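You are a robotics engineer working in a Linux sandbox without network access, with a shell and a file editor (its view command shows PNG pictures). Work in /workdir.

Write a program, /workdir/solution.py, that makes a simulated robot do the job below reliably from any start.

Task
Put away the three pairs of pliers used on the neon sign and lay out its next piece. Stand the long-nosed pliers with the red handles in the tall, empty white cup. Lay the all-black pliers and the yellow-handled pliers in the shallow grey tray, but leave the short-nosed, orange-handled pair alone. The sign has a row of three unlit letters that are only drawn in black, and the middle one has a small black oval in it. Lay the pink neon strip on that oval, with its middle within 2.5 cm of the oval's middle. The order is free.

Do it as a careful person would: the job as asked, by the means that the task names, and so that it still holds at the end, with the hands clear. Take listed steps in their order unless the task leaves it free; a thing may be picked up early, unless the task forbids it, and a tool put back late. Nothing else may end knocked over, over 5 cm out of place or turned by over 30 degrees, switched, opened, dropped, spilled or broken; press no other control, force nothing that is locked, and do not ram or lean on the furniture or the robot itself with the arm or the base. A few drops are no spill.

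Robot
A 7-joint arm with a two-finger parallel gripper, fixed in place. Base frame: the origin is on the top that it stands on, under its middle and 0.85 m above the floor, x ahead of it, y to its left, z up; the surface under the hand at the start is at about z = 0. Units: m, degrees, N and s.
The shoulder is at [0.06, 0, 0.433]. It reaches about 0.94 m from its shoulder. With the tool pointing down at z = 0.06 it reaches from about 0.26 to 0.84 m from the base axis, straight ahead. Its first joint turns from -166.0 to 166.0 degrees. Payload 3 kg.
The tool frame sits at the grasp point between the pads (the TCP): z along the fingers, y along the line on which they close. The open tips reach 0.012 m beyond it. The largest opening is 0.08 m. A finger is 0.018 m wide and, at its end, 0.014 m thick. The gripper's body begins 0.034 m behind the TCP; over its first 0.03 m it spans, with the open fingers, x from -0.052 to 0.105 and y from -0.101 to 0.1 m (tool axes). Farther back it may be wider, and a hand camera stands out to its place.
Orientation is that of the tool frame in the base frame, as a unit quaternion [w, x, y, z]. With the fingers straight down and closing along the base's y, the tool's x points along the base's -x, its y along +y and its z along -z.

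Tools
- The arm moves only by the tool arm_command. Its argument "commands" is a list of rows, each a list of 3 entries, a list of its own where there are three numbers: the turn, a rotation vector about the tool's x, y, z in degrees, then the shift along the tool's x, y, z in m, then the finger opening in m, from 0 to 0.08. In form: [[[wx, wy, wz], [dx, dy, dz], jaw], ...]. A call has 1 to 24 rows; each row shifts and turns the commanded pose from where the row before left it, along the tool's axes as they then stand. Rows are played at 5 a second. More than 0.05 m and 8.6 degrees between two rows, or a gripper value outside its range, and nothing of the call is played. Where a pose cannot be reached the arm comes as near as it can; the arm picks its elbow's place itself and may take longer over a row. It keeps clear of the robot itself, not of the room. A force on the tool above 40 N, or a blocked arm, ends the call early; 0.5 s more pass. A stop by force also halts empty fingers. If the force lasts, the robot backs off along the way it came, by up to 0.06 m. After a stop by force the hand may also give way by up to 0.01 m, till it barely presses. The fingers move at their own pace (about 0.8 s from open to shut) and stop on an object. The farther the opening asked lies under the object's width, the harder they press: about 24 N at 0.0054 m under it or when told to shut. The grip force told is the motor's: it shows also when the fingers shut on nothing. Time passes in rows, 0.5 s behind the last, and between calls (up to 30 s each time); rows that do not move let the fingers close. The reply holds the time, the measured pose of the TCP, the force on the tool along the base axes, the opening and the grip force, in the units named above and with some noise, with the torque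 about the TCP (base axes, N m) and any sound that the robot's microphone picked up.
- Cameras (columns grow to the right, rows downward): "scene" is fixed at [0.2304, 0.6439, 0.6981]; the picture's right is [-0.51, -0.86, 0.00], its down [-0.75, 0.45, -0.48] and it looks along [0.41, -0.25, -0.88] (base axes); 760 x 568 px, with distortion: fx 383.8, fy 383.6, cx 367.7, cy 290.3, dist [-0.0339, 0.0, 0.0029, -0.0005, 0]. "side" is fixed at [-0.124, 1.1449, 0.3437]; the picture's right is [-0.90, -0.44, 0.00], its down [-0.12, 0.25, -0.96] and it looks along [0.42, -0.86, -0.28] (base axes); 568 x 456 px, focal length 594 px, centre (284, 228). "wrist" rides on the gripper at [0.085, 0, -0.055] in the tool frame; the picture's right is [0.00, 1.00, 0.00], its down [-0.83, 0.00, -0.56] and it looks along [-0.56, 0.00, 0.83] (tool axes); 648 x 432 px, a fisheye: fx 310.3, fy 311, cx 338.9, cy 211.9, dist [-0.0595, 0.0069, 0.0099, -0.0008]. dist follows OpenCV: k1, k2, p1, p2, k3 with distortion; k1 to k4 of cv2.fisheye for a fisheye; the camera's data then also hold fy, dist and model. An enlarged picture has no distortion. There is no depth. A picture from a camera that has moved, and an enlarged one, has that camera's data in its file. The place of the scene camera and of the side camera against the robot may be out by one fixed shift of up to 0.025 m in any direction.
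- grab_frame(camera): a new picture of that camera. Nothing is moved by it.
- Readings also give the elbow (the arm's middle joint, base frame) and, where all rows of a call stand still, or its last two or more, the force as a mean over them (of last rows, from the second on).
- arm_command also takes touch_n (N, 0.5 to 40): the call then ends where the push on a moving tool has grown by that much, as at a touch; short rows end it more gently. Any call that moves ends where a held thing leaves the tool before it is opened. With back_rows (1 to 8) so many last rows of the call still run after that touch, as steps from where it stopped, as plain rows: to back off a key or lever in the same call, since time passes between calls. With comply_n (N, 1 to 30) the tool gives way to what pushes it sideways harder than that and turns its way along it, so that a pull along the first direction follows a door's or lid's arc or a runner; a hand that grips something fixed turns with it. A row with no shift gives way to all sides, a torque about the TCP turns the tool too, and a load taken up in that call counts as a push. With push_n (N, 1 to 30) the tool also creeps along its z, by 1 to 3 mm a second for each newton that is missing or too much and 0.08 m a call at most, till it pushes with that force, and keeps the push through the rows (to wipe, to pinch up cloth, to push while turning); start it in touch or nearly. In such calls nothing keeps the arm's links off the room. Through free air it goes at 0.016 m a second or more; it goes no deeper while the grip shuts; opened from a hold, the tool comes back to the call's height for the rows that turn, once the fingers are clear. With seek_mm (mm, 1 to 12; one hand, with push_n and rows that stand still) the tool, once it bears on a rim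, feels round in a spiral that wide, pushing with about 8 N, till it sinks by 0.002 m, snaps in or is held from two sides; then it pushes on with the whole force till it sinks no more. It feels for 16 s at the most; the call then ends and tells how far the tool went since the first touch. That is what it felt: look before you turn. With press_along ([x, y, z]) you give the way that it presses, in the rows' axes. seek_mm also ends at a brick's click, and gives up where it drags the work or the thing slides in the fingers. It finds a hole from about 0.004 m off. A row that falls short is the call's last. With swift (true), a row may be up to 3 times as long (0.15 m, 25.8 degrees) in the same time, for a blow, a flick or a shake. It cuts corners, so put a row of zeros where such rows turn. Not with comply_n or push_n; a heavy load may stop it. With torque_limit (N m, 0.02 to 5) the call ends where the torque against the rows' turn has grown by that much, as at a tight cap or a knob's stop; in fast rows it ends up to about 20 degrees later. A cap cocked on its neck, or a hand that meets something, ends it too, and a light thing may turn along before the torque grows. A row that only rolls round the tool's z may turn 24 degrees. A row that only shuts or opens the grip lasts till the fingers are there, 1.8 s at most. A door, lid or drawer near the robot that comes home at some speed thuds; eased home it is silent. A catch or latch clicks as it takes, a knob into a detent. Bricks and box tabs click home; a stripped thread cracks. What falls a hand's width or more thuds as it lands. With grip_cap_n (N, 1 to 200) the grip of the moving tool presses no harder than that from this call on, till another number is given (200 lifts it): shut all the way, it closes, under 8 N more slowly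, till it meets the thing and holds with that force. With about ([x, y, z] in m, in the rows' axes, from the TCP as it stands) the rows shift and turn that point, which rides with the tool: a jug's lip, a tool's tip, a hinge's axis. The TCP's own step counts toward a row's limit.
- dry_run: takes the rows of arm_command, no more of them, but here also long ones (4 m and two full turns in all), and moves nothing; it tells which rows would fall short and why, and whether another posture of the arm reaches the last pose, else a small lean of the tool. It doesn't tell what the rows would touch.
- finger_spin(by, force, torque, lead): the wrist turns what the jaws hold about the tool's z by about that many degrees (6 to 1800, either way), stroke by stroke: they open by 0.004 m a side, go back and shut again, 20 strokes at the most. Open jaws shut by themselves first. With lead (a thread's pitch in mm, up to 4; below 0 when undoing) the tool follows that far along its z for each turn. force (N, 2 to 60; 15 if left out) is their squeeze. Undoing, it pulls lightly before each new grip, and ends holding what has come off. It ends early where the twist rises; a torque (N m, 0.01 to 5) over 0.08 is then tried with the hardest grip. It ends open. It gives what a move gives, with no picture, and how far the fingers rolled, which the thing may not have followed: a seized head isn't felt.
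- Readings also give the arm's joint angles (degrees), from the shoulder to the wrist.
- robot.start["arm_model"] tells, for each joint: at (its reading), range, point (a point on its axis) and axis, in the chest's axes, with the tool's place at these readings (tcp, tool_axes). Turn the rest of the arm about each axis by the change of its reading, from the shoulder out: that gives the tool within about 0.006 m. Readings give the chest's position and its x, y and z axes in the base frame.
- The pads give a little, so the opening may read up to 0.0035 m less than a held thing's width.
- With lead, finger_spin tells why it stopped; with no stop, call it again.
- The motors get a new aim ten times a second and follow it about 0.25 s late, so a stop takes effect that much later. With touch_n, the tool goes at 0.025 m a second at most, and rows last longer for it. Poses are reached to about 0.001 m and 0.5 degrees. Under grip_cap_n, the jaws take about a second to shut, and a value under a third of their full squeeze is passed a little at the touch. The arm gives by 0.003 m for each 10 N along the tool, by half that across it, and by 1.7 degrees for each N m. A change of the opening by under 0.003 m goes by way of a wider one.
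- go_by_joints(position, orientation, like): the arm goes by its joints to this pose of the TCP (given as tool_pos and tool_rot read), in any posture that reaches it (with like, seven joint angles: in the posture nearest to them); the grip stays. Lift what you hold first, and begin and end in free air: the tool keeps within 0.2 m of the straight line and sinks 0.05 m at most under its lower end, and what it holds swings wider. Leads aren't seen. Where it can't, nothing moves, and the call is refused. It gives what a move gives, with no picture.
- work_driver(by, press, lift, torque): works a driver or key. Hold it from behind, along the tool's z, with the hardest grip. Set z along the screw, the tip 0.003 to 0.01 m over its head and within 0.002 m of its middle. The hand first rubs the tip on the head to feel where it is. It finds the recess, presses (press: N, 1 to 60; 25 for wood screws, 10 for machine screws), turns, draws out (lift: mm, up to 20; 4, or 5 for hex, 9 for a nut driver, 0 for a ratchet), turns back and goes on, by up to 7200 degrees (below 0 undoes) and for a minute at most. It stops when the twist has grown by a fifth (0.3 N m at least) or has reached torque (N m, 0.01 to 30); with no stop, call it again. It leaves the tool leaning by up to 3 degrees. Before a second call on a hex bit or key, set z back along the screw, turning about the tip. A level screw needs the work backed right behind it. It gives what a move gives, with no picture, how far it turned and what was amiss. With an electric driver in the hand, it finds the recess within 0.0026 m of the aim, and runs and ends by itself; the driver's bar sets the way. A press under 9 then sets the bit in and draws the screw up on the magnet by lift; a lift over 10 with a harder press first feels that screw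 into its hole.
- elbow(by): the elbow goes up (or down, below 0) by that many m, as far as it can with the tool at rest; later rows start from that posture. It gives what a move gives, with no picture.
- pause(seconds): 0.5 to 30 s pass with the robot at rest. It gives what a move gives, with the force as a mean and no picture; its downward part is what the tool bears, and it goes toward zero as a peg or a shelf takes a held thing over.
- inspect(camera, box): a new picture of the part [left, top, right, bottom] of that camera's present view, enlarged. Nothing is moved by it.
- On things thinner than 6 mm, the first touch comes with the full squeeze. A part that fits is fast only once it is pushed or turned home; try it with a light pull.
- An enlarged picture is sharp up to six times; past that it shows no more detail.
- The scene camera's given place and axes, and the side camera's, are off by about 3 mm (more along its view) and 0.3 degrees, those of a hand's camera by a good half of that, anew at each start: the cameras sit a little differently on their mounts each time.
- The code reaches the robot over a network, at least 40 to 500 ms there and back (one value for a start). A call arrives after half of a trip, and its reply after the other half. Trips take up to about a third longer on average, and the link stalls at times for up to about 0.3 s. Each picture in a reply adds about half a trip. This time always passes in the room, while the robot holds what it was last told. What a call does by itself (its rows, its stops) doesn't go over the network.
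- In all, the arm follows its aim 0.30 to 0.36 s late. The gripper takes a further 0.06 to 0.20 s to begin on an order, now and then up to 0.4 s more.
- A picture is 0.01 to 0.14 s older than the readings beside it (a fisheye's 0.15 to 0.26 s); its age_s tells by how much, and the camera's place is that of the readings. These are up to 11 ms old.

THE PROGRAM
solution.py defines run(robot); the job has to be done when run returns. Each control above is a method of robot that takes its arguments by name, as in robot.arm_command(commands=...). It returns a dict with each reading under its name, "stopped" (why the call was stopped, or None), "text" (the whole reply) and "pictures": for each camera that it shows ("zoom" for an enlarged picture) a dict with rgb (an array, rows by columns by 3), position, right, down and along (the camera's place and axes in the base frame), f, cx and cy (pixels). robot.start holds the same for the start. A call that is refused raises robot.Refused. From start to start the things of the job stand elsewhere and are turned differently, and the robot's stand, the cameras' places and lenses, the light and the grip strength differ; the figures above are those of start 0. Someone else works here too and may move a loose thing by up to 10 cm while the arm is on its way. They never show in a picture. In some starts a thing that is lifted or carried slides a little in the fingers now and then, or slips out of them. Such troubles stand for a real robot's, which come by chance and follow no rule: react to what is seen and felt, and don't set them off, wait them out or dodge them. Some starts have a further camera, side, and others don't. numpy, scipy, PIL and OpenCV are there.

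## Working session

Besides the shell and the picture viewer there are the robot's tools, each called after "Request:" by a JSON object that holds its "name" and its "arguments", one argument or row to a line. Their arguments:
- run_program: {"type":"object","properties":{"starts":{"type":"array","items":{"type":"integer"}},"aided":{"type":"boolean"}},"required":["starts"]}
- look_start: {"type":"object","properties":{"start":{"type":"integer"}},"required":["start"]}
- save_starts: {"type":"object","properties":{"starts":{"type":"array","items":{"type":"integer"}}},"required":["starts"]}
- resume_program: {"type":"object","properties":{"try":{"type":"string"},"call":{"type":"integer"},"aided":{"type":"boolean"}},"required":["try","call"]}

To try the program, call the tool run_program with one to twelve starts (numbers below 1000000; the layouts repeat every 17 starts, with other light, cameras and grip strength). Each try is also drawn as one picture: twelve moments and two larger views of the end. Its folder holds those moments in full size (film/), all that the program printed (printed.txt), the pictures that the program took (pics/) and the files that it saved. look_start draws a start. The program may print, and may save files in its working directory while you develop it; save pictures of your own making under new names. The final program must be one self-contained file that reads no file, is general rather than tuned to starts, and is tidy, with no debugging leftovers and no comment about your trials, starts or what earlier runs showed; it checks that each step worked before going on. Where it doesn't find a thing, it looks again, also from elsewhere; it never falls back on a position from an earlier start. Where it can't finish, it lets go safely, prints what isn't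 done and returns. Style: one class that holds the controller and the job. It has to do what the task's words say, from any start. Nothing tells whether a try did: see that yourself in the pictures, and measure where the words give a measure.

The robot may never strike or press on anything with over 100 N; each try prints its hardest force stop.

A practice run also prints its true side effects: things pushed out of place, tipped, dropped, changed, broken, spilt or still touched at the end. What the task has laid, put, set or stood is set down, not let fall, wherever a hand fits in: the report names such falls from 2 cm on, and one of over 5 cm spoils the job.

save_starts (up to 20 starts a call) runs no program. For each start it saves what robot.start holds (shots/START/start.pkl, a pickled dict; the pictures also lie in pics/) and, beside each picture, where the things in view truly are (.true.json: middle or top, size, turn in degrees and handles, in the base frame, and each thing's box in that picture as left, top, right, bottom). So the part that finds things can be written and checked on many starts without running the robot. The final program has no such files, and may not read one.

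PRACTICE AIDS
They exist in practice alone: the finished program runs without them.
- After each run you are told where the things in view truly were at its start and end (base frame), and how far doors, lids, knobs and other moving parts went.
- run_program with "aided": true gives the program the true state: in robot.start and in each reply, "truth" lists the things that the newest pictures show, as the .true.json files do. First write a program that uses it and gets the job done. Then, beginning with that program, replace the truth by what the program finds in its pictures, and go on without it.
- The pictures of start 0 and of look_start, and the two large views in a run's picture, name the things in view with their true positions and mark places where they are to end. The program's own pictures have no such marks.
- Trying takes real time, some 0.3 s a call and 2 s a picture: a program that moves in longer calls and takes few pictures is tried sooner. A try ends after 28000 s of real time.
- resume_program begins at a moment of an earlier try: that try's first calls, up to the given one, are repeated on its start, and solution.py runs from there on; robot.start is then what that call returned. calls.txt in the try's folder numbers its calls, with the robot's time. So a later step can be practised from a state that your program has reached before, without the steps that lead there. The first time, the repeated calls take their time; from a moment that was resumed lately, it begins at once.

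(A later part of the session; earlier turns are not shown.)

Request:
{"name": "run_program", "arguments": {
  "starts": [160,161,162,163,164,165,166,167,168,169,170,175],
  "aided": false
}}

```text
start 160: the program ran to its end; ended at 499 s after 211 calls; force stops 0; side effects: none; picture: runs/033_start160/film.png
truly, at the start (base frame, m): long nose pliers middle [0.45, 0.056, 0.009], turned -104.0 degrees; white pen cup top [0.023, 0.545, 0.004], turned 130.0 degrees; black side pliers middle [0.528, 0.043, 0.009], turned 87.0 degrees; tray for cut strokes top [0.413, 0.7, 0.003], turned 90.0 degrees; yellow and black pliers middle [0.578, -0.029, 0.009], turned 113.0 degrees; pink neon piece middle [0.397, 0.378, 0.01], turned 90.0 degrees; upper letter outline top [0.485, 0.242, 0.004], turned 90.0 degrees; length of soft neon flex middle [0.186, 0.289, 0.005]
truly, at the end (base frame, m): long nose pliers middle [0.018, 0.537, 0.082], turned 6.0 degrees; white pen cup top [0.024, 0.545, 0.004], turned 130.0 degrees; black side pliers middle [0.432, 0.676, 0.009], turned -151.0 degrees; tray for cut strokes top [0.413, 0.7, 0.003], turned 90.0 degrees; yellow and black pliers middle [0.366, 0.707, 0.009], turned 62.0 degrees; pink neon piece middle [0.491, 0.215, 0.01], turned 35.0 degrees; upper letter outline top [0.485, 0.242, 0.004], turned 90.0 degrees; moving handle of the long nose pliers middle [0.006, 0.551, 0.1], turned to -0.0 degrees (shut 0.0, open 32.0)
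truly, parts that move: moving handle of the black side pliers turns from 0 (shut) to 32 (open) degrees: 0 at the start, 0 to 0 on the way, 0 at the end; moving handle of the long nose pliers turns from 0 (shut) to 32 (open) degrees: 0 at the start, 0 to 0 on the way, -0 at the end; moving handle of the yellow and black pliers turns from 0 (shut) to 32 (open) degrees: -0 at the start, -0 to -0 on the way, -0 at the end; temperature dial turns from 0 (shut) to 270 (open) degrees: 180 at the start, 180 to 180 on the way, 180 at the end; soldering station switch turns from -12 (shut) to 12 (open) degrees: 12 at the start, 12 to 12 on the way, 12 at the end; segment turns from -60 (shut) to 60 (open) degrees: 0 at the start, 0 to 0 on the way, 0 at the end; segment turns from -60 (shut) to 60 (open) degrees: 0 at the start, 0 to 0 on the way, 0 at the end; segment turns from -60 (shut) to 60 (open) degrees: 0 at the start, 0 to 0 on the way, 0 at the end
yellow pliers into the tray: it slipped out of the fingers
yellow pliers into the tray: it slipped out of the fingers
All done.

start 161: the program ran to its end; ended at 424 s after 190 calls; force stops 0; side effects: none; picture: runs/033_start161/film.png
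truly, at the start (base frame, m): long nose pliers middle [0.45, 0.056, 0.009], turned -104.0 degrees; white pen cup top [0.109, 0.738, 0.004], turned 170.0 degrees; black side pliers middle [0.528, 0.043, 0.009], turned 87.0 degrees; tray for cut strokes top [0.413, 0.7, 0.003], turned 90.0 degrees; yellow and black pliers middle [0.578, -0.029, 0.009], turned 113.0 degrees; pink neon piece middle [0.397, 0.378, 0.01], turned 90.0 degrees; upper letter outline top [0.485, 0.242, 0.004], turned 90.0 degrees; length of soft neon flex middle [0.186, 0.289, 0.005]
truly, at the end (base frame, m): long nose pliers middle [0.102, 0.736, 0.082], turned -19.0 degrees; white pen cup top [0.11, 0.737, 0.004], turned 170.0 degrees; black side pliers middle [0.427, 0.678, 0.009], turned -151.0 degrees; tray for cut strokes top [0.413, 0.7, 0.003], turned 90.0 degrees; yellow and black pliers middle [0.358, 0.708, 0.009], turned 64.0 degrees; pink neon piece middle [0.495, 0.219, 0.01], turned 34.0 degrees; upper letter outline top [0.485, 0.242, 0.004], turned 90.0 degrees; moving handle of the long nose pliers middle [0.098, 0.754, 0.101], turned to -0.0 degrees (shut 0.0, open 32.0); marker pen middle [0.23, 0.85, 0.009], turned 170.0 degrees; small spray bottle trigger middle [0.21, 1.069, 0.18], turned to -0.0 degrees (shut 0.0, open 20.0); moving handle of the yellow and black pliers middle [0.337, 0.711, 0.009], turned to -0.0 degrees (shut 0.0, open 32.0); sponge middle [0.21, 0.98, 0.016]
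truly, parts that move: moving handle of the black side pliers turns from 0 (shut) to 32 (open) degrees: 0 at the start, 0 to 0 on the way, 0 at the end; moving handle of the long nose pliers turns from 0 (shut) to 32 (open) degrees: 0 at the start, 0 to 0 on the way, -0 at the end; segment turns from -60 (shut) to 60 (open) degrees: 0 at the start, 0 to 0 on the way, 0 at the end; segment turns from -60 (shut) to 60 (open) degrees: 0 at the start, 0 to 0 on the way, 0 at the end; moving handle of the yellow and black pliers turns from 0 (shut) to 32 (open) degrees: -0 at the start, -0 to -0 on the way, -0 at the end; segment turns from -60 (shut) to 60 (open) degrees: 0 at the start, 0 to 0 on the way, 0 at the end; segment turns from -60 (shut) to 60 (open) degrees: -0 at the start, -0 to -0 on the way, -0 at the end; segment turns from -60 (shut) to 60 (open) degrees: -0 at the start, -0 to -0 on the way, -0 at the end
black pliers into the tray: it slipped out of the fingers
All done.

start 162: the program ran to its end; ended at 513 s after 255 calls; force stops 0; side effects: none; picture: runs/033_start162/film.png
truly, at the start (base frame, m): long nose pliers middle [0.45, 0.006, 0.009], turned -104.0 degrees; white pen cup top [0.107, 0.6, 0.004], turned -86.0 degrees; black side pliers middle [0.528, -0.007, 0.009], turned 87.0 degrees; tray for cut strokes top [0.412, 0.65, 0.003], turned 90.0 degrees; yellow and black pliers middle [0.578, -0.079, 0.009], turned 113.0 degrees; pink neon piece middle [0.397, 0.328, 0.01], turned 90.0 degrees; upper letter outline top [0.485, 0.193, 0.004], turned 90.0 degrees; glue bottle middle [0.65, 0.0, 0.044], turned 110.0 degrees; moving handle of the black side pliers middle [0.51, -0.006, 0.009], turned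 to 0.0 degrees (shut 0.0, open 32.0); moving handle of the long nose pliers middle [0.471, 0.022, 0.009], turned to 0.0 degrees (shut 0.0, open 32.0); moving handle of the yellow and black pliers middle [0.563, -0.092, 0.009], turned to -0.0 degrees (shut 0.0, open 32.0); longer bendable neon piece middle [0.666, 0.132, 0.01], turned 84.0 degrees; segment middle [0.667, 0.145, 0.01], turned to 0.0 degrees (shut -60.0, open 60.0); shorter bendable neon piece middle [0.654, -0.128, 0.01], turned -10.0 degrees; segment middle [0.668, 0.155, 0.01], turned to 0.0 degrees (shut -60.0, open 60.0); segment middle [0.664, -0.129, 0.01], turned to -0.0 degrees (shut -60.0, open 60.0)
truly, at the end (base frame, m): long nose pliers middle [0.099, 0.594, 0.082], turned -8.0 degrees; white pen cup top [0.107, 0.6, 0.004], turned -86.0 degrees; black side pliers middle [0.437, 0.629, 0.009], turned 28.0 degrees; tray for cut strokes top [0.412, 0.65, 0.003], turned 90.0 degrees; yellow and black pliers middle [0.366, 0.685, 0.009], turned 33.0 degrees; pink neon piece middle [0.489, 0.169, 0.01], turned 35.0 degrees; upper letter outline top [0.485, 0.193, 0.004], turned 90.0 degrees; moving handle of the long nose pliers middle [0.092, 0.611, 0.101], turned to -0.0 degrees (shut 0.0, open 32.0); marker pen middle [0.23, 0.8, 0.009], turned 170.0 degrees; moving handle of the yellow and black pliers middle [0.351, 0.699, 0.009], turned to -0.0 degrees (shut 0.0, open 32.0)
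truly, parts that move: moving handle of the black side pliers turns from 0 (shut) to 32 (open) degrees: 0 at the start, 0 to 0 on the way, 0 at the end; moving handle of the long nose pliers turns from 0 (shut) to 32 (open) degrees: 0 at the start, 0 to 0 on the way, -0 at the end; moving handle of the yellow and black pliers turns from 0 (shut) to 32 (open) degrees: -0 at the start, -0 to -0 on the way, -0 at the end; segment turns from -60 (shut) to 60 (open) degrees: 0 at the start, 0 to 0 on the way, 0 at the end; segment turns from -60 (shut) to 60 (open) degrees: 0 at the start, 0 to 0 on the way, 0 at the end; segment turns from -60 (shut) to 60 (open) degrees: -0 at the start, -0 to -0 on the way, -0 at the end; segment turns from -60 (shut) to 60 (open) degrees: 0 at the start, 0 to 0 on the way, 0 at the end; segment turns from -60 (shut) to 60 (open) degrees: -0 at the start, -0 to -0 on the way, -0 at the end
black pliers into the tray: it slipped out of the fingers
red pliers into the cup: it slipped out of the fingers
pink strip onto the oval: it slipped out of the fingers
pink strip onto the oval: it slipped out of the fingers
All done.

start 163: the program ran to its end; ended at 368 s after 171 calls; force stops 0; side effects: none; picture: runs/033_start163/film.png
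truly, at the start (base frame, m): long nose pliers middle [0.45, 0.056, 0.009], turned -104.0 degrees; white pen cup top [0.094, 0.47, 0.004], turned -32.0 degrees; black side pliers middle [0.528, 0.043, 0.009], turned 87.0 degrees; tray for cut strokes top [0.412, 0.7, 0.003], turned 90.0 degrees; yellow and black pliers middle [0.578, -0.029, 0.009], turned 113.0 degrees; pink neon piece middle [0.397, 0.378, 0.01], turned 90.0 degrees; upper letter outline top [0.485, 0.243, 0.004], turned 90.0 degrees; neon sign middle [0.622, 0.226, 0.008], turned 90.0 degrees; longer bendable neon piece middle [0.666, 0.182, 0.01], turned 84.0 degrees; moving handle of the long nose pliers middle [0.471, 0.072, 0.009], turned to 0.0 degrees (shut 0.0, open 32.0); length of soft neon flex middle [0.186, 0.29, 0.005]; moving handle of the black side pliers middle [0.51, 0.044, 0.009], turned to 0.0 degrees (shut 0.0, open 32.0); neon flex coil middle [0.706, 0.569, 0.039], turned 90.0 degrees; glue bottle middle [0.65, 0.05, 0.044], turned 110.0 degrees
truly, at the end (base frame, m): long nose pliers middle [0.089, 0.461, 0.082], turned -11.0 degrees; white pen cup top [0.097, 0.468, 0.004], turned -33.0 degrees; black side pliers middle [0.394, 0.69, 0.009], turned 29.0 degrees; tray for cut strokes top [0.412, 0.7, 0.003], turned 90.0 degrees; yellow and black pliers middle [0.466, 0.663, 0.009], turned -178.0 degrees; pink neon piece middle [0.492, 0.218, 0.01], turned 35.0 degrees; upper letter outline top [0.485, 0.243, 0.004], turned 90.0 degrees; moving handle of the long nose pliers middle [0.082, 0.479, 0.1], turned to -0.0 degrees (shut 0.0, open 32.0); length of soft neon flex middle [0.186, 0.29, 0.005]
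truly, parts that move: moving handle of the long nose pliers turns from 0 (shut) to 32 (open) degrees: 0 at the start, 0 to 0 on the way, -0 at the end; moving handle of the black side pliers turns from 0 (shut) to 32 (open) degrees: 0 at the start, 0 to 0 on the way, 0 at the end; moving handle of the yellow and black pliers turns from 0 (shut) to 32 (open) degrees: -0 at the start, -0 to -0 on the way, -0 at the end; temperature dial turns from 0 (shut) to 270 (open) degrees: 180 at the start, 180 to 180 on the way, 180 at the end; segment turns from -60 (shut) to 60 (open) degrees: 0 at the start, 0 to 0 on the way, 0 at the end; segment turns from -60 (shut) to 60 (open) degrees: 0 at the start, 0 to 0 on the way, 0 at the end; segment turns from -60 (shut) to 60 (open) degrees: 0 at the start, 0 to 0 on the way, 0 at the end; segment turns from -60 (shut) to 60 (open) degrees: -0 at the start, -0 to -0 on the way, -0 at the end
All done.

start 164: the program ran to its end; ended at 434 s after 193 calls; force stops 0; side effects: none; picture: runs/033_start164/film.png
truly, at the start (base frame, m): long nose pliers middle [0.45, 0.106, 0.009], turned -104.0 degrees; white pen cup top [0.159, 0.692, 0.004], turned 98.0 degrees; black side pliers middle [0.528, 0.093, 0.009], turned 87.0 degrees; tray for cut strokes top [0.412, 0.75, 0.003], turned 90.0 degrees; yellow and black pliers middle [0.578, 0.021, 0.009], turned 113.0 degrees; pink neon piece middle [0.397, 0.428, 0.01], turned 90.0 degrees; upper letter outline top [0.485, 0.293, 0.004], turned 90.0 degrees; moving handle of the yellow and black pliers middle [0.563, 0.008, 0.009], turned to -0.0 degrees (shut 0.0, open 32.0); soldering iron middle [0.398, -0.123, 0.107], turned -54.0 degrees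; glue bottle middle [0.65, 0.1, 0.044], turned 110.0 degrees; shorter bendable neon piece middle [0.654, -0.028, 0.01], turned -10.0 degrees; moving handle of the black side pliers middle [0.51, 0.094, 0.009], turned to 0.0 degrees (shut 0.0, open 32.0); moving handle of the long nose pliers middle [0.47, 0.122, 0.009], turned to 0.0 degrees (shut 0.0, open 32.0); temperature dial middle [0.436, -0.179, 0.066], turned to 180.0 degrees (shut 0.0, open 270.0); soldering station switch middle [0.454, -0.168, 0.037], turned to 12.0 degrees (shut -12.0, open 12.0); nearly used up roll of clear tape middle [0.628, -0.228, 0.023], turned 90.0 degrees
truly, at the end (base frame, m): long nose pliers middle [0.154, 0.689, 0.082], turned -21.0 degrees; white pen cup top [0.163, 0.691, 0.004], turned 98.0 degrees; black side pliers middle [0.429, 0.724, 0.009], turned -150.0 degrees; tray for cut strokes top [0.412, 0.75, 0.003], turned 90.0 degrees; yellow and black pliers middle [0.338, 0.736, 0.009], turned -116.0 degrees; pink neon piece middle [0.494, 0.266, 0.01], turned 34.0 degrees; upper letter outline top [0.485, 0.293, 0.004], turned 90.0 degrees; moving handle of the long nose pliers middle [0.152, 0.707, 0.101], turned to -0.0 degrees (shut 0.0, open 32.0); moving handle of the yellow and black pliers middle [0.358, 0.733, 0.009], turned to -0.0 degrees (shut 0.0, open 32.0); marker pen middle [0.23, 0.9, 0.009], turned 170.0 degrees; moving handle of the black side pliers middle [0.439, 0.708, 0.009], turned to 0.0 degrees (shut 0.0, open 32.0)
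truly, parts that move: moving handle of the yellow and black pliers turns from 0 (shut) to 32 (open) degrees: -0 at the start, -0 to -0 on the way, -0 at the end; moving handle of the black side pliers turns from 0 (shut) to 32 (open) degrees: 0 at the start, 0 to 0 on the way, 0 at the end; moving handle of the long nose pliers turns from 0 (shut) to 32 (open) degrees: 0 at the start, 0 to 0 on the way, -0 at the end; temperature dial turns from 0 (shut) to 270 (open) degrees: 180 at the start, 180 to 180 on the way, 180 at the end; soldering station switch turns from -12 (shut) to 12 (open) degrees: 12 at the start, 12 to 12 on the way, 12 at the end; segment turns from -60 (shut) to 60 (open) degrees: 0 at the start, 0 to 0 on the way, 0 at the end; segment turns from -60 (shut) to 60 (open) degrees: 0 at the start, 0 to 0 on the way, 0 at the end; segment turns from -60 (shut) to 60 (open) degrees: 0 at the start, 0 to 0 on the way, 0 at the end
pink strip onto the oval: the fingers did not get round it
All done.

start 165: the program ran to its end; ended at 355 s after 172 calls; force stops 0; side effects: none; picture: runs/033_start165/film.png
truly, at the start (base frame, m): long nose pliers middle [0.45, 0.006, 0.009], turned -104.0 degrees; white pen cup top [0.03, 0.577, 0.004], turned 178.0 degrees; black side pliers middle [0.528, -0.007, 0.009], turned 87.0 degrees; tray for cut strokes top [0.413, 0.65, 0.003], turned 90.0 degrees; yellow and black pliers middle [0.578, -0.079, 0.009], turned 113.0 degrees; pink neon piece middle [0.397, 0.328, 0.01], turned 90.0 degrees; upper letter outline top [0.485, 0.192, 0.004], turned 90.0 degrees; moving handle of the long nose pliers middle [0.471, 0.022, 0.009], turned to 0.0 degrees (shut 0.0, open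 32.0); moving handle of the black side pliers middle [0.51, -0.006, 0.009], turned to 0.0 degrees (shut 0.0, open 32.0); soldering iron middle [0.398, -0.223, 0.107], turned -54.0 degrees; moving handle of the yellow and black pliers middle [0.563, -0.092, 0.009], turned to -0.0 degrees (shut 0.0, open 32.0); glue bottle middle [0.65, 0.0, 0.044], turned 110.0 degrees; shorter bendable neon piece middle [0.654, -0.128, 0.01], turned -10.0 degrees; longer bendable neon piece middle [0.666, 0.132, 0.01], turned 84.0 degrees; segment middle [0.667, 0.144, 0.01], turned to 0.0 degrees (shut -60.0, open 60.0); temperature dial middle [0.436, -0.279, 0.066], turned to 180.0 degrees (shut 0.0, open 270.0)
truly, at the end (base frame, m): long nose pliers middle [0.023, 0.57, 0.082], turned -1.0 degrees; white pen cup top [0.031, 0.577, 0.004], turned 178.0 degrees; black side pliers middle [0.436, 0.629, 0.009], turned 29.0 degrees; tray for cut strokes top [0.412, 0.65, 0.003], turned 90.0 degrees; yellow and black pliers middle [0.373, 0.691, 0.009], turned 31.0 degrees; pink neon piece middle [0.491, 0.17, 0.01], turned 33.0 degrees; upper letter outline top [0.485, 0.192, 0.004], turned 90.0 degrees; moving handle of the long nose pliers middle [0.014, 0.586, 0.101], turned to 0.0 degrees (shut 0.0, open 32.0); marker pen middle [0.23, 0.8, 0.009], turned 170.0 degrees
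truly, parts that move: moving handle of the long nose pliers turns from 0 (shut) to 32 (open) degrees: 0 at the start, 0 to 0 on the way, 0 at the end; moving handle of the black side pliers turns from 0 (shut) to 32 (open) degrees: 0 at the start, 0 to 0 on the way, 0 at the end; moving handle of the yellow and black pliers turns from 0 (shut) to 32 (open) degrees: -0 at the start, -0 to -0 on the way, -0 at the end; segment turns from -60 (shut) to 60 (open) degrees: 0 at the start, 0 to 0 on the way, 0 at the end; temperature dial turns from 0 (shut) to 270 (open) degrees: 180 at the start, 180 to 180 on the way, 180 at the end; segment turns from -60 (shut) to 60 (open) degrees: 0 at the start, 0 to 0 on the way, 0 at the end; segment turns from -60 (shut) to 60 (open) degrees: 0 at the start, 0 to 0 on the way, 0 at the end; segment turns from -60 (shut) to 60 (open) degrees: 0 at the start, 0 to 0 on the way, 0 at the end
All done.

start 166: the program ran to its end; ended at 360 s after 172 calls; force stops 0; side effects: none; picture: runs/033_start166/film.png
truly, at the start (base frame, m): long nose pliers middle [0.45, 0.056, 0.009], turned -104.0 degrees; white pen cup top [0.182, 0.693, 0.004], turned 161.0 degrees; black side pliers middle [0.528, 0.043, 0.009], turned 87.0 degrees; tray for cut strokes top [0.413, 0.7, 0.003], turned 90.0 degrees; yellow and black pliers middle [0.578, -0.029, 0.009], turned 113.0 degrees; pink neon piece middle [0.397, 0.378, 0.01], turned 90.0 degrees; upper letter outline top [0.485, 0.242, 0.004], turned 90.0 degrees; neon sign middle [0.622, 0.226, 0.008], turned 90.0 degrees; segment middle [0.669, 0.214, 0.01], turned to 0.0 degrees (shut -60.0, open 60.0); segment middle [0.668, 0.204, 0.01], turned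 to 0.0 degrees (shut -60.0, open 60.0); segment middle [0.667, 0.194, 0.01], turned to 0.0 degrees (shut -60.0, open 60.0); longer bendable neon piece middle [0.666, 0.182, 0.01], turned 84.0 degrees; moving handle of the long nose pliers middle [0.471, 0.072, 0.009], turned to 0.0 degrees (shut 0.0, open 32.0); moving handle of the black side pliers middle [0.51, 0.044, 0.009], turned to 0.0 degrees (shut 0.0, open 32.0); glue bottle middle [0.65, 0.05, 0.044], turned 110.0 degrees; length of soft neon flex middle [0.186, 0.289, 0.005]
truly, at the end (base frame, m): long nose pliers middle [0.174, 0.692, 0.082], turned -21.0 degrees; white pen cup top [0.182, 0.693, 0.004], turned 160.0 degrees; black side pliers middle [0.436, 0.678, 0.009], turned -151.0 degrees; tray for cut strokes top [0.413, 0.7, 0.003], turned 90.0 degrees; yellow and black pliers middle [0.358, 0.707, 0.009], turned -115.0 degrees; pink neon piece middle [0.496, 0.219, 0.01], turned 34.0 degrees; upper letter outline top [0.485, 0.242, 0.004], turned 90.0 degrees; moving handle of the long nose pliers middle [0.173, 0.711, 0.101], turned to 2.5 degrees (shut 0.0, open 32.0); marker pen middle [0.23, 0.85, 0.009], turned 170.0 degrees; moving handle of the yellow and black pliers middle [0.379, 0.704, 0.009], turned to -0.0 degrees (shut 0.0, open 32.0); small spray bottle trigger middle [0.21, 1.069, 0.18], turned to -0.0 degrees (shut 0.0, open 20.0); moving handle of the black side pliers middle [0.445, 0.661, 0.009], turned to 0.0 degrees (shut 0.0, open 32.0); sponge middle [0.21, 0.98, 0.016]
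truly, parts that move: segment turns from -60 (shut) to 60 (open) degrees: 0 at the start, 0 to 0 on the way, 0 at the end; segment turns from -60 (shut) to 60 (open) degrees: 0 at the start, 0 to 0 on the way, 0 at the end; segment turns from -60 (shut) to 60 (open) degrees: 0 at the start, 0 to 0 on the way, 0 at the end; moving handle of the long nose pliers turns from 0 (shut) to 32 (open) degrees: 0 at the start, 0 to 2.5 on the way, 2.5 at the end; moving handle of the black side pliers turns from 0 (shut) to 32 (open) degrees: 0 at the start, 0 to 0 on the way, 0 at the end; moving handle of the yellow and black pliers turns from 0 (shut) to 32 (open) degrees: -0 at the start, -0 to -0 on the way, -0 at the end; segment turns from -60 (shut) to 60 (open) degrees: -0 at the start, -0 to -0 on the way, -0 at the end; segment turns from -60 (shut) to 60 (open) degrees: -0 at the start, -0 to -0 on the way, -0 at the end
All done.

start 167: the program ran to its end; ended at 514 s after 240 calls; force stops 0; side effects: none; picture: runs/033_start167/film.png
truly, at the start (base frame, m): long nose pliers middle [0.45, 0.056, 0.009], turned -104.0 degrees; white pen cup top [0.081, 0.575, 0.004], turned -40.0 degrees; black side pliers middle [0.528, 0.043, 0.009], turned 87.0 degrees; tray for cut strokes top [0.413, 0.7, 0.003], turned 90.0 degrees; yellow and black pliers middle [0.578, -0.029, 0.009], turned 113.0 degrees; pink neon piece middle [0.397, 0.378, 0.01], turned 90.0 degrees; upper letter outline top [0.485, 0.242, 0.004], turned 90.0 degrees; soldering iron middle [0.398, -0.173, 0.107], turned -54.0 degrees; moving handle of the yellow and black pliers middle [0.563, -0.042, 0.009], turned to -0.0 degrees (shut 0.0, open 32.0); moving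 handle of the black side pliers middle [0.51, 0.044, 0.009], turned to 0.0 degrees (shut 0.0, open 32.0); moving handle of the long nose pliers middle [0.471, 0.072, 0.009], turned to 0.0 degrees (shut 0.0, open 32.0); glue bottle middle [0.65, 0.05, 0.044], turned 110.0 degrees; temperature dial middle [0.436, -0.229, 0.066], turned to 180.0 degrees (shut 0.0, open 270.0); soldering station switch middle [0.454, -0.218, 0.037], turned to 12.0 degrees (shut -12.0, open 12.0); soldering station middle [0.382, -0.22, 0.057], turned 119.0 degrees; longer bendable neon piece middle [0.666, 0.182, 0.01], turned 84.0 degrees
truly, at the end (base frame, m): long nose pliers middle [0.073, 0.566, 0.083], turned -13.0 degrees; white pen cup top [0.083, 0.575, 0.004], turned -40.0 degrees; black side pliers middle [0.431, 0.677, 0.009], turned -151.0 degrees; tray for cut strokes top [0.412, 0.7, 0.003], turned 90.0 degrees; yellow and black pliers middle [0.355, 0.704, 0.009], turned 62.0 degrees; pink neon piece middle [0.491, 0.216, 0.01], turned 35.0 degrees; upper letter outline top [0.485, 0.242, 0.004], turned 90.0 degrees; moving handle of the long nose pliers middle [0.067, 0.585, 0.101], turned to 2.5 degrees (shut 0.0, open 32.0); moving handle of the yellow and black pliers middle [0.335, 0.708, 0.009], turned to -0.0 degrees (shut 0.0, open 32.0); marker pen middle [0.23, 0.85, 0.009], turned 170.0 degrees
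truly, parts that move: moving handle of the yellow and black pliers turns from 0 (shut) to 32 (open) degrees: -0 at the start, -0 to -0 on the way, -0 at the end; moving handle of the black side pliers turns from 0 (shut) to 32 (open) degrees: 0 at the start, 0 to 0 on the way, 0 at the end; moving handle of the long nose pliers turns from 0 (shut) to 32 (open) degrees: 0 at the start, 0 to 2.5 on the way, 2.5 at the end; temperature dial turns from 0 (shut) to 270 (open) degrees: 180 at the start, 180 to 180 on the way, 180 at the end; soldering station switch turns from -12 (shut) to 12 (open) degrees: 12 at the start, 12 to 12 on the way, 12 at the end; segment turns from -60 (shut) to 60 (open) degrees: 0 at the start, 0 to 0 on the way, 0 at the end; segment turns from -60 (shut) to 60 (open) degrees: 0 at the start, 0 to 0 on the way, 0 at the end; segment turns from -60 (shut) to 60 (open) degrees: 0 at the start, 0 to 0 on the way, 0 at the end
red pliers into the cup: the fingers did not get round it
red pliers into the cup: it slipped out of the fingers
red pliers into the cup: it slipped out of the fingers
All done.

start 168: the program ran to its end; ended at 413 s after 194 calls; force stops 0; side effects: none; picture: runs/033_start168/film.png
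truly, at the start (base frame, m): long nose pliers middle [0.45, 0.006, 0.009], turned -104.0 degrees; white pen cup top [0.067, 0.562, 0.004], turned 20.0 degrees; black side pliers middle [0.528, -0.007, 0.009], turned 87.0 degrees; tray for cut strokes top [0.412, 0.65, 0.003], turned 90.0 degrees; yellow and black pliers middle [0.578, -0.079, 0.009], turned 113.0 degrees; pink neon piece middle [0.397, 0.328, 0.01], turned 90.0 degrees; upper letter outline top [0.485, 0.193, 0.004], turned 90.0 degrees; length of soft neon flex middle [0.186, 0.24, 0.005]
truly, at the end (base frame, m): long nose pliers middle [0.071, 0.542, 0.087], turned 73.0 degrees; white pen cup top [0.067, 0.562, 0.004], turned 20.0 degrees; black side pliers middle [0.438, 0.629, 0.009], turned 28.0 degrees; tray for cut strokes top [0.412, 0.65, 0.003], turned 90.0 degrees; yellow and black pliers middle [0.37, 0.689, 0.009], turned 31.0 degrees; pink neon piece middle [0.491, 0.169, 0.01], turned 34.0 degrees; upper letter outline top [0.485, 0.193, 0.004], turned 90.0 degrees; moving handle of the long nose pliers middle [0.077, 0.573, 0.104], turned to 26.9 degrees (shut 0.0, open 32.0); marker pen middle [0.23, 0.8, 0.009], turned 170.0 degrees
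truly, parts that move: moving handle of the black side pliers turns from 0 (shut) to 32 (open) degrees: 0 at the start, 0 to 0 on the way, 0 at the end; moving handle of the long nose pliers turns from 0 (shut) to 32 (open) degrees: 0 at the start, 0 to 26.9 on the way, 26.9 at the end; moving handle of the yellow and black pliers turns from 0 (shut) to 32 (open) degrees: -0 at the start, -0 to -0 on the way, -0 at the end; segment turns from -60 (shut) to 60 (open) degrees: 0 at the start, 0 to 0 on the way, 0 at the end; temperature dial turns from 0 (shut) to 270 (open) degrees: 180 at the start, 180 to 180 on the way, 180 at the end; soldering station switch turns from -12 (shut) to 12 (open) degrees: 12 at the start, 12 to 12 on the way, 12 at the end; segment turns from -60 (shut) to 60 (open) degrees: 0 at the start, 0 to 0 on the way, 0 at the end; segment turns from -60 (shut) to 60 (open) degrees: 0 at the start, 0 to 0 on the way, 0 at the end
red pliers into the cup: it slipped out of the fingers
All done.

start 169: the program ran to its end; ended at 431 s after 193 calls; force stops 0; side effects: none; picture: runs/033_start169/film.png
truly, at the start (base frame, m): long nose pliers middle [0.45, 0.056, 0.009], turned -104.0 degrees; white pen cup top [0.083, 0.573, 0.004], turned 179.0 degrees; black side pliers middle [0.528, 0.043, 0.009], turned 87.0 degrees; tray for cut strokes top [0.412, 0.7, 0.003], turned 90.0 degrees; yellow and black pliers middle [0.578, -0.029, 0.009], turned 113.0 degrees; pink neon piece middle [0.397, 0.378, 0.01], turned 90.0 degrees; upper letter outline top [0.485, 0.243, 0.004], turned 90.0 degrees; length of soft neon flex middle [0.186, 0.29, 0.005]; solder reel middle [0.198, -0.006, 0.016], turned -80.0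 degrees
truly, at the end (base frame, m): long nose pliers middle [0.102, 0.561, 0.087], turned 158.0 degrees; white pen cup top [0.083, 0.573, 0.004], turned 179.0 degrees; black side pliers middle [0.435, 0.674, 0.009], turned -151.0 degrees; tray for cut strokes top [0.412, 0.7, 0.003], turned 90.0 degrees; yellow and black pliers middle [0.351, 0.691, 0.009], turned 70.0 degrees; pink neon piece middle [0.492, 0.22, 0.01], turned 32.0 degrees; upper letter outline top [0.485, 0.243, 0.004], turned 90.0 degrees; moving handle of the long nose pliers middle [0.112, 0.574, 0.108], turned to 0.0 degrees (shut 0.0, open 32.0); moving handle of the yellow and black pliers middle [0.331, 0.693, 0.009], turned to -0.0 degrees (shut 0.0, open 32.0); marker pen middle [0.23, 0.85, 0.009], turned 170.0 degrees
truly, parts that move: moving handle of the black side pliers turns from 0 (shut) to 32 (open) degrees: 0 at the start, 0 to 0 on the way, 0 at the end; moving handle of the long nose pliers turns from 0 (shut) to 32 (open) degrees: 0 at the start, 0 to 0 on the way, 0 at the end; segment turns from -60 (shut) to 60 (open) degrees: 0 at the start, 0 to 0 on the way, 0 at the end; segment turns from -60 (shut) to 60 (open) degrees: 0 at the start, 0 to 0 on the way, 0 at the end; segment turns from -60 (shut) to 60 (open) degrees: 0 at the start, 0 to 0 on the way, 0 at the end; moving handle of the yellow and black pliers turns from 0 (shut) to 32 (open) degrees: -0 at the start, -0 to -0 on the way, -0 at the end; segment turns from -60 (shut) to 60 (open) degrees: -0 at the start, -0 to -0 on the way, -0 at the end; segment turns from -60 (shut) to 60 (open) degrees: -0 at the start, -0 to -0 on the way, -0 at the end
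red pliers into the cup: it slipped out of the fingers
All done.

start 170: the program ran to its end; ended at 375 s after 190 calls; force stops 0; side effects: none; picture: runs/033_start170/film.png
truly, at the start (base frame, m): long nose pliers middle [0.45, 0.006, 0.009], turned -104.0 degrees; white pen cup top [0.163, 0.507, 0.004], turned 41.0 degrees; black side pliers middle [0.528, -0.007, 0.009], turned 87.0 degrees; tray for cut strokes top [0.412, 0.65, 0.003], turned 90.0 degrees; yellow and black pliers middle [0.578, -0.079, 0.009], turned 113.0 degrees; pink neon piece middle [0.397, 0.328, 0.01], turned 90.0 degrees; upper letter outline top [0.485, 0.193, 0.004], turned 90.0 degrees; length of soft neon flex middle [0.186, 0.24, 0.005]
truly, at the end (base frame, m): long nose pliers middle [0.156, 0.5, 0.082], turned -20.0 degrees; white pen cup top [0.166, 0.505, 0.004], turned 40.0 degrees; black side pliers middle [0.437, 0.629, 0.009], turned 28.0 degrees; tray for cut strokes top [0.412, 0.65, 0.003], turned 90.0 degrees; yellow and black pliers middle [0.356, 0.675, 0.009], turned 63.0 degrees; pink neon piece middle [0.493, 0.17, 0.01], turned 34.0 degrees; upper letter outline top [0.485, 0.193, 0.004], turned 90.0 degrees; moving handle of the long nose pliers middle [0.152, 0.518, 0.101], turned to 0.2 degrees (shut 0.0, open 32.0); moving handle of the yellow and black pliers middle [0.336, 0.678, 0.009], turned to -0.0 degrees (shut 0.0, open 32.0); marker pen middle [0.23, 0.8, 0.009], turned 170.0 degrees; moving handle of the black side pliers middle [0.428, 0.646, 0.009], turned to 0.0 degrees (shut 0.0, open 32.0); length of soft neon flex middle [0.186, 0.24, 0.005]
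truly, parts that move: moving handle of the black side pliers turns from 0 (shut) to 32 (open) degrees: 0 at the start, 0 to 0 on the way, 0 at the end; moving handle of the long nose pliers turns from 0 (shut) to 32 (open) degrees: 0 at the start, 0 to 0.2 on the way, 0.2 at the end; segment turns from -60 (shut) to 60 (open) degrees: 0 at the start, 0 to 0 on the way, 0 at the end; moving handle of the yellow and black pliers turns from 0 (shut) to 32 (open) degrees: -0 at the start, -0 to -0 on the way, -0 at the end; segment turns from -60 (shut) to 60 (open) degrees: 0 at the start, 0 to 0 on the way, 0 at the end; segment turns from -60 (shut) to 60 (open) degrees: 0 at the start, 0 to 0 on the way, 0 at the end; segment turns from -60 (shut) to 60 (open) degrees: -0 at the start, -0 to -0 on the way, -0 at the end; segment turns from -60 (shut) to 60 (open) degrees: -0 at the start, -0 to -0 on the way, -0 at the end
pink strip onto the oval: the fingers did not get round it
All done.

start 175: the program ran to its end; ended at 369 s after 171 calls; force stops 0; side effects: none; picture: runs/033_start175/film.png
truly, at the start (base frame, m): long nose pliers middle [0.322, -0.314, 0.009], turned -149.0 degrees; white pen cup top [0.348, 0.387, 0.004], turned 135.0 degrees; black side pliers middle [0.368, -0.379, 0.009], turned 42.0 degrees; tray for cut strokes top [0.751, 0.168, 0.003], turned 45.0 degrees; yellow and black pliers middle [0.353, -0.465, 0.009], turned 68.0 degrees; pink neon piece middle [0.512, -0.049, 0.01], turned 45.0 degrees; upper letter outline top [0.479, -0.207, 0.004], turned 45.0 degrees; moving handle of the long nose pliers middle [0.348, -0.317, 0.009], turned to 0.0 degrees (shut 0.0, open 32.0); moving handle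 of the black side pliers middle [0.356, -0.365, 0.009], turned to 0.0 degrees (shut 0.0, open 32.0); glue bottle middle [0.46, -0.46, 0.044], turned 65.0 degrees; neon sign middle [0.564, -0.315, 0.008], turned 45.0 degrees; longer bendable neon piece middle [0.564, -0.377, 0.01], turned 39.0 degrees; moving handle of the yellow and black pliers middle [0.333, -0.463, 0.009], turned to -0.0 degrees (shut 0.0, open 32.0); segment middle [0.589, -0.357, 0.01], turned to 0.0 degrees (shut -60.0, open 60.0); soldering iron middle [0.124, -0.439, 0.107], turned -99.0 degrees; shorter bendable neon piece middle [0.371, -0.553, 0.01], turned -55.0 degrees
truly, at the end (base frame, m): long nose pliers middle [0.341, 0.385, 0.082], turned -54.0 degrees; white pen cup top [0.351, 0.384, 0.004], turned 135.0 degrees; black side pliers middle [0.751, 0.169, 0.009], turned -16.0 degrees; tray for cut strokes top [0.751, 0.168, 0.003], turned 45.0 degrees; yellow and black pliers middle [0.789, 0.091, 0.009], turned 18.0 degrees; pink neon piece middle [0.467, -0.23, 0.01], turned -41.0 degrees; upper letter outline top [0.479, -0.207, 0.004], turned 45.0 degrees; moving handle of the long nose pliers middle [0.348, 0.402, 0.1], turned to 0.0 degrees (shut 0.0, open 32.0)
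truly, parts that move: moving handle of the long nose pliers turns from 0 (shut) to 32 (open) degrees: 0 at the start, 0 to 0 on the way, 0 at the end; moving handle of the black side pliers turns from 0 (shut) to 32 (open) degrees: 0 at the start, 0 to 0 on the way, 0 at the end; moving handle of the yellow and black pliers turns from 0 (shut) to 32 (open) degrees: -0 at the start, -0 to -0 on the way, -0 at the end; segment turns from -60 (shut) to 60 (open) degrees: 0 at the start, 0 to 0 on the way, 0 at the end; segment turns from -60 (shut) to 60 (open) degrees: 0 at the start, 0 to 0 on the way, 0 at the end; segment turns from -60 (shut) to 60 (open) degrees: -0 at the start, -0 to -0 on the way, -0 at the end; segment turns from -60 (shut) to 60 (open) degrees: 0 at the start, 0 to 0 on the way, 0 at the end; segment turns from -60 (shut) to 60 (open) degrees: 0 at the start, 0 to 0 on the way, 0 at the end
All done.
```

View /workdir/runs/033_start168/film.png

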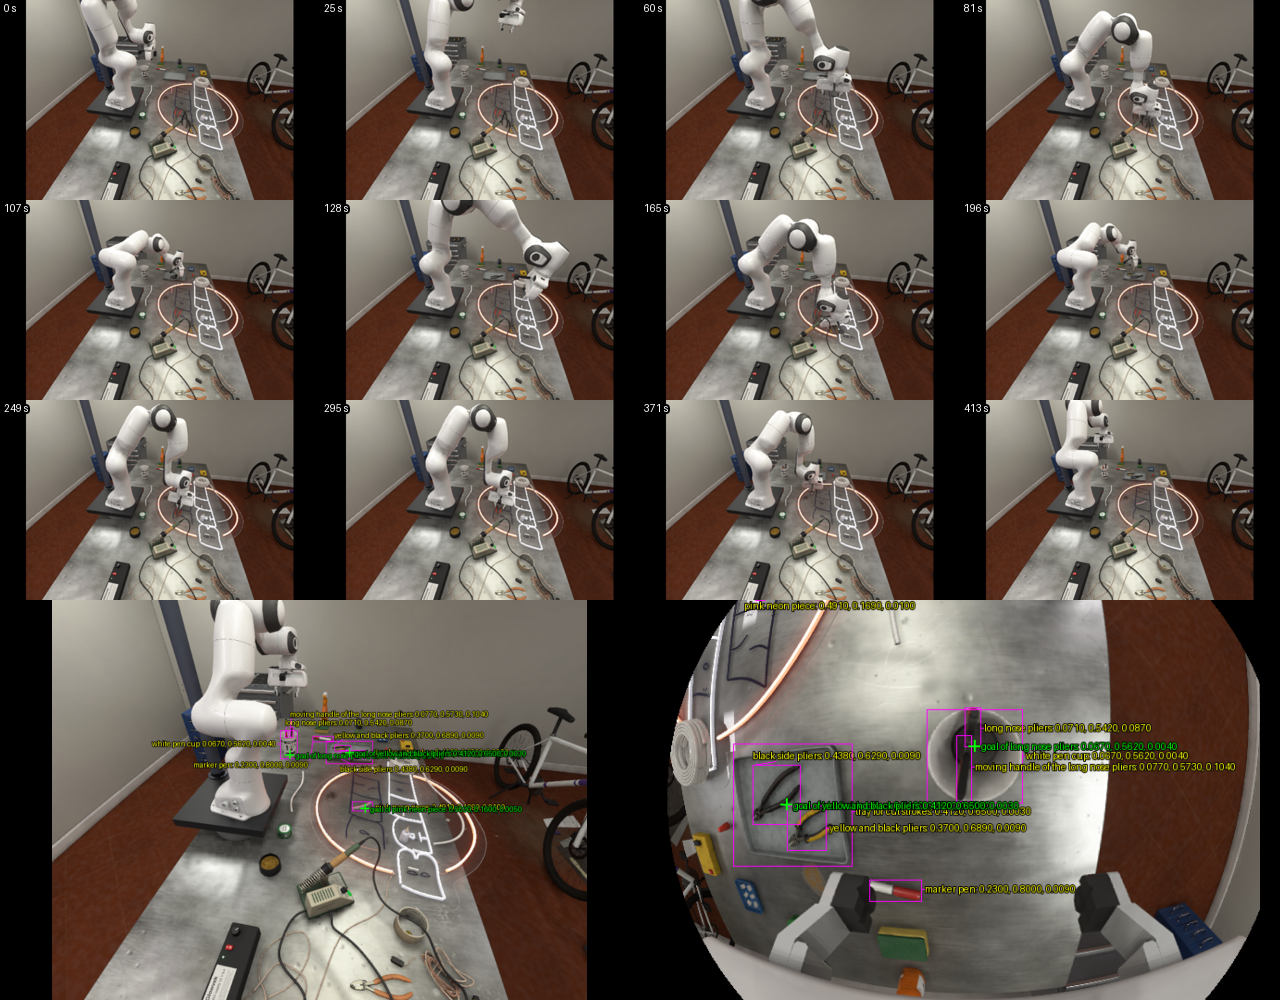

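```bash
cd /workdir && for s in 168 169; do echo == $s; ls runs/033_start$s; cat runs/033_start$s/printed.txt; grep -n "" runs/033_start$s/calls.txt | sed -n 95,150p | cut -c1-200; done
```

```text
== 168
calls.txt
film
film.png
pics
printed.txt
solution.py
red pliers into the cup: it slipped out of the fingers
All done.
95:95 220.3 s go_by_joints
96:96 225.9 s arm_command
97:97 227.6 s arm_command
98:98 228.7 s pause
99:99 228.9 s inspect
100:100 231.5 s arm_command
101:101 235.3 s arm_command
102:102 238.6 s arm_command
103:103 241.5 s arm_command
104:104 242.5 s arm_command
105:105 244.2 s arm_command
106:106 245.3 s pause
107:107 245.4 s inspect
108:108 248.7 s arm_command
109:109 250.9 s arm_command
110:110 253.2 s arm_command
111:111 256.3 s go_by_joints
112:112 257.5 s pause
113:113 257.6 s inspect
114:114 261.2 s go_by_joints
115:115 264.1 s arm_command
116:116 265.2 s pause
117:117 265.3 s inspect
118:118 268.5 s go_by_joints
119:119 274.1 s arm_command
120:120 275.4 s arm_command
121:121 276.5 s pause
122:122 276.7 s inspect
123:123 279.2 s arm_command
124:124 283.0 s arm_command
125:125 286.3 s arm_command
126:126 288.9 s arm_command
127:127 289.9 s arm_command
128:128 291.6 s arm_command
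129:129 292.7 s pause
130:130 292.9 s inspect
131:131 295.2 s arm_command
132:132 300.9 s arm_command
133:133 302.1 s arm_command
134:134 303.3 s pause
135:135 303.4 s inspect
136:136 309.1 s arm_command
137:137 310.2 s pause
138:138 310.4 s inspect
139:139 313.6 s arm_command
140:140 316.7 s arm_command
141:141 319.5 s arm_command
142:142 320.5 s arm_command
143:143 321.5 s arm_command
144:144 323.2 s arm_command
145:145 325.6 s arm_command
146:146 327.1 s arm_command
147:147 328.9 s arm_command
148:148 333.3 s go_by_joints
149:149 334.4 s pause
150:150 334.6 s inspect
== 169
calls.txt
film
film.png
pics
printed.txt
solution.py
red pliers into the cup: it slipped out of the fingers
All done.
95:95 231.3 s go_by_joints
96:96 237.0 s arm_command
97:97 238.7 s arm_command
98:98 239.9 s pause
99:99 240.2 s inspect
100:100 242.8 s arm_command
101:101 246.7 s arm_command
102:102 250.2 s arm_command
103:103 253.0 s arm_command
104:104 254.1 s arm_command
105:105 256.0 s arm_command
106:106 257.2 s pause
107:107 257.5 s inspect
108:108 260.6 s arm_command
109:109 262.8 s arm_command
110:110 265.2 s arm_command
111:111 268.1 s go_by_joints
112:112 269.4 s pause
113:113 269.6 s inspect
114:114 273.2 s go_by_joints
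115:115 276.1 s arm_command
116:116 277.4 s pause
117:117 277.7 s inspect
118:118 280.9 s go_by_joints
119:119 286.6 s arm_command
120:120 287.9 s arm_command
121:121 289.1 s pause
122:122 289.4 s inspect
123:123 292.1 s arm_command
124:124 296.1 s arm_command
125:125 299.5 s arm_command
126:126 302.4 s arm_command
127:127 303.5 s arm_command
128:128 305.5 s arm_command
129:129 306.8 s pause
130:130 307.0 s inspect
131:131 309.5 s arm_command
132:132 315.2 s arm_command
133:133 316.4 s arm_command
134:134 317.6 s pause
135:135 317.9 s inspect
136:136 323.8 s arm_command
137:137 325.2 s pause
138:138 325.4 s inspect
139:139 328.8 s arm_command
140:140 332.1 s arm_command
141:141 333.2 s arm_command
142:142 334.3 s arm_command
143:143 336.1 s arm_command
144:144 338.6 s arm_command
145:145 340.1 s arm_command
146:146 342.0 s arm_command
147:147 346.0 s go_by_joints
148:148 347.3 s pause
149:149 347.6 s inspect
150:150 349.4 s arm_command
```

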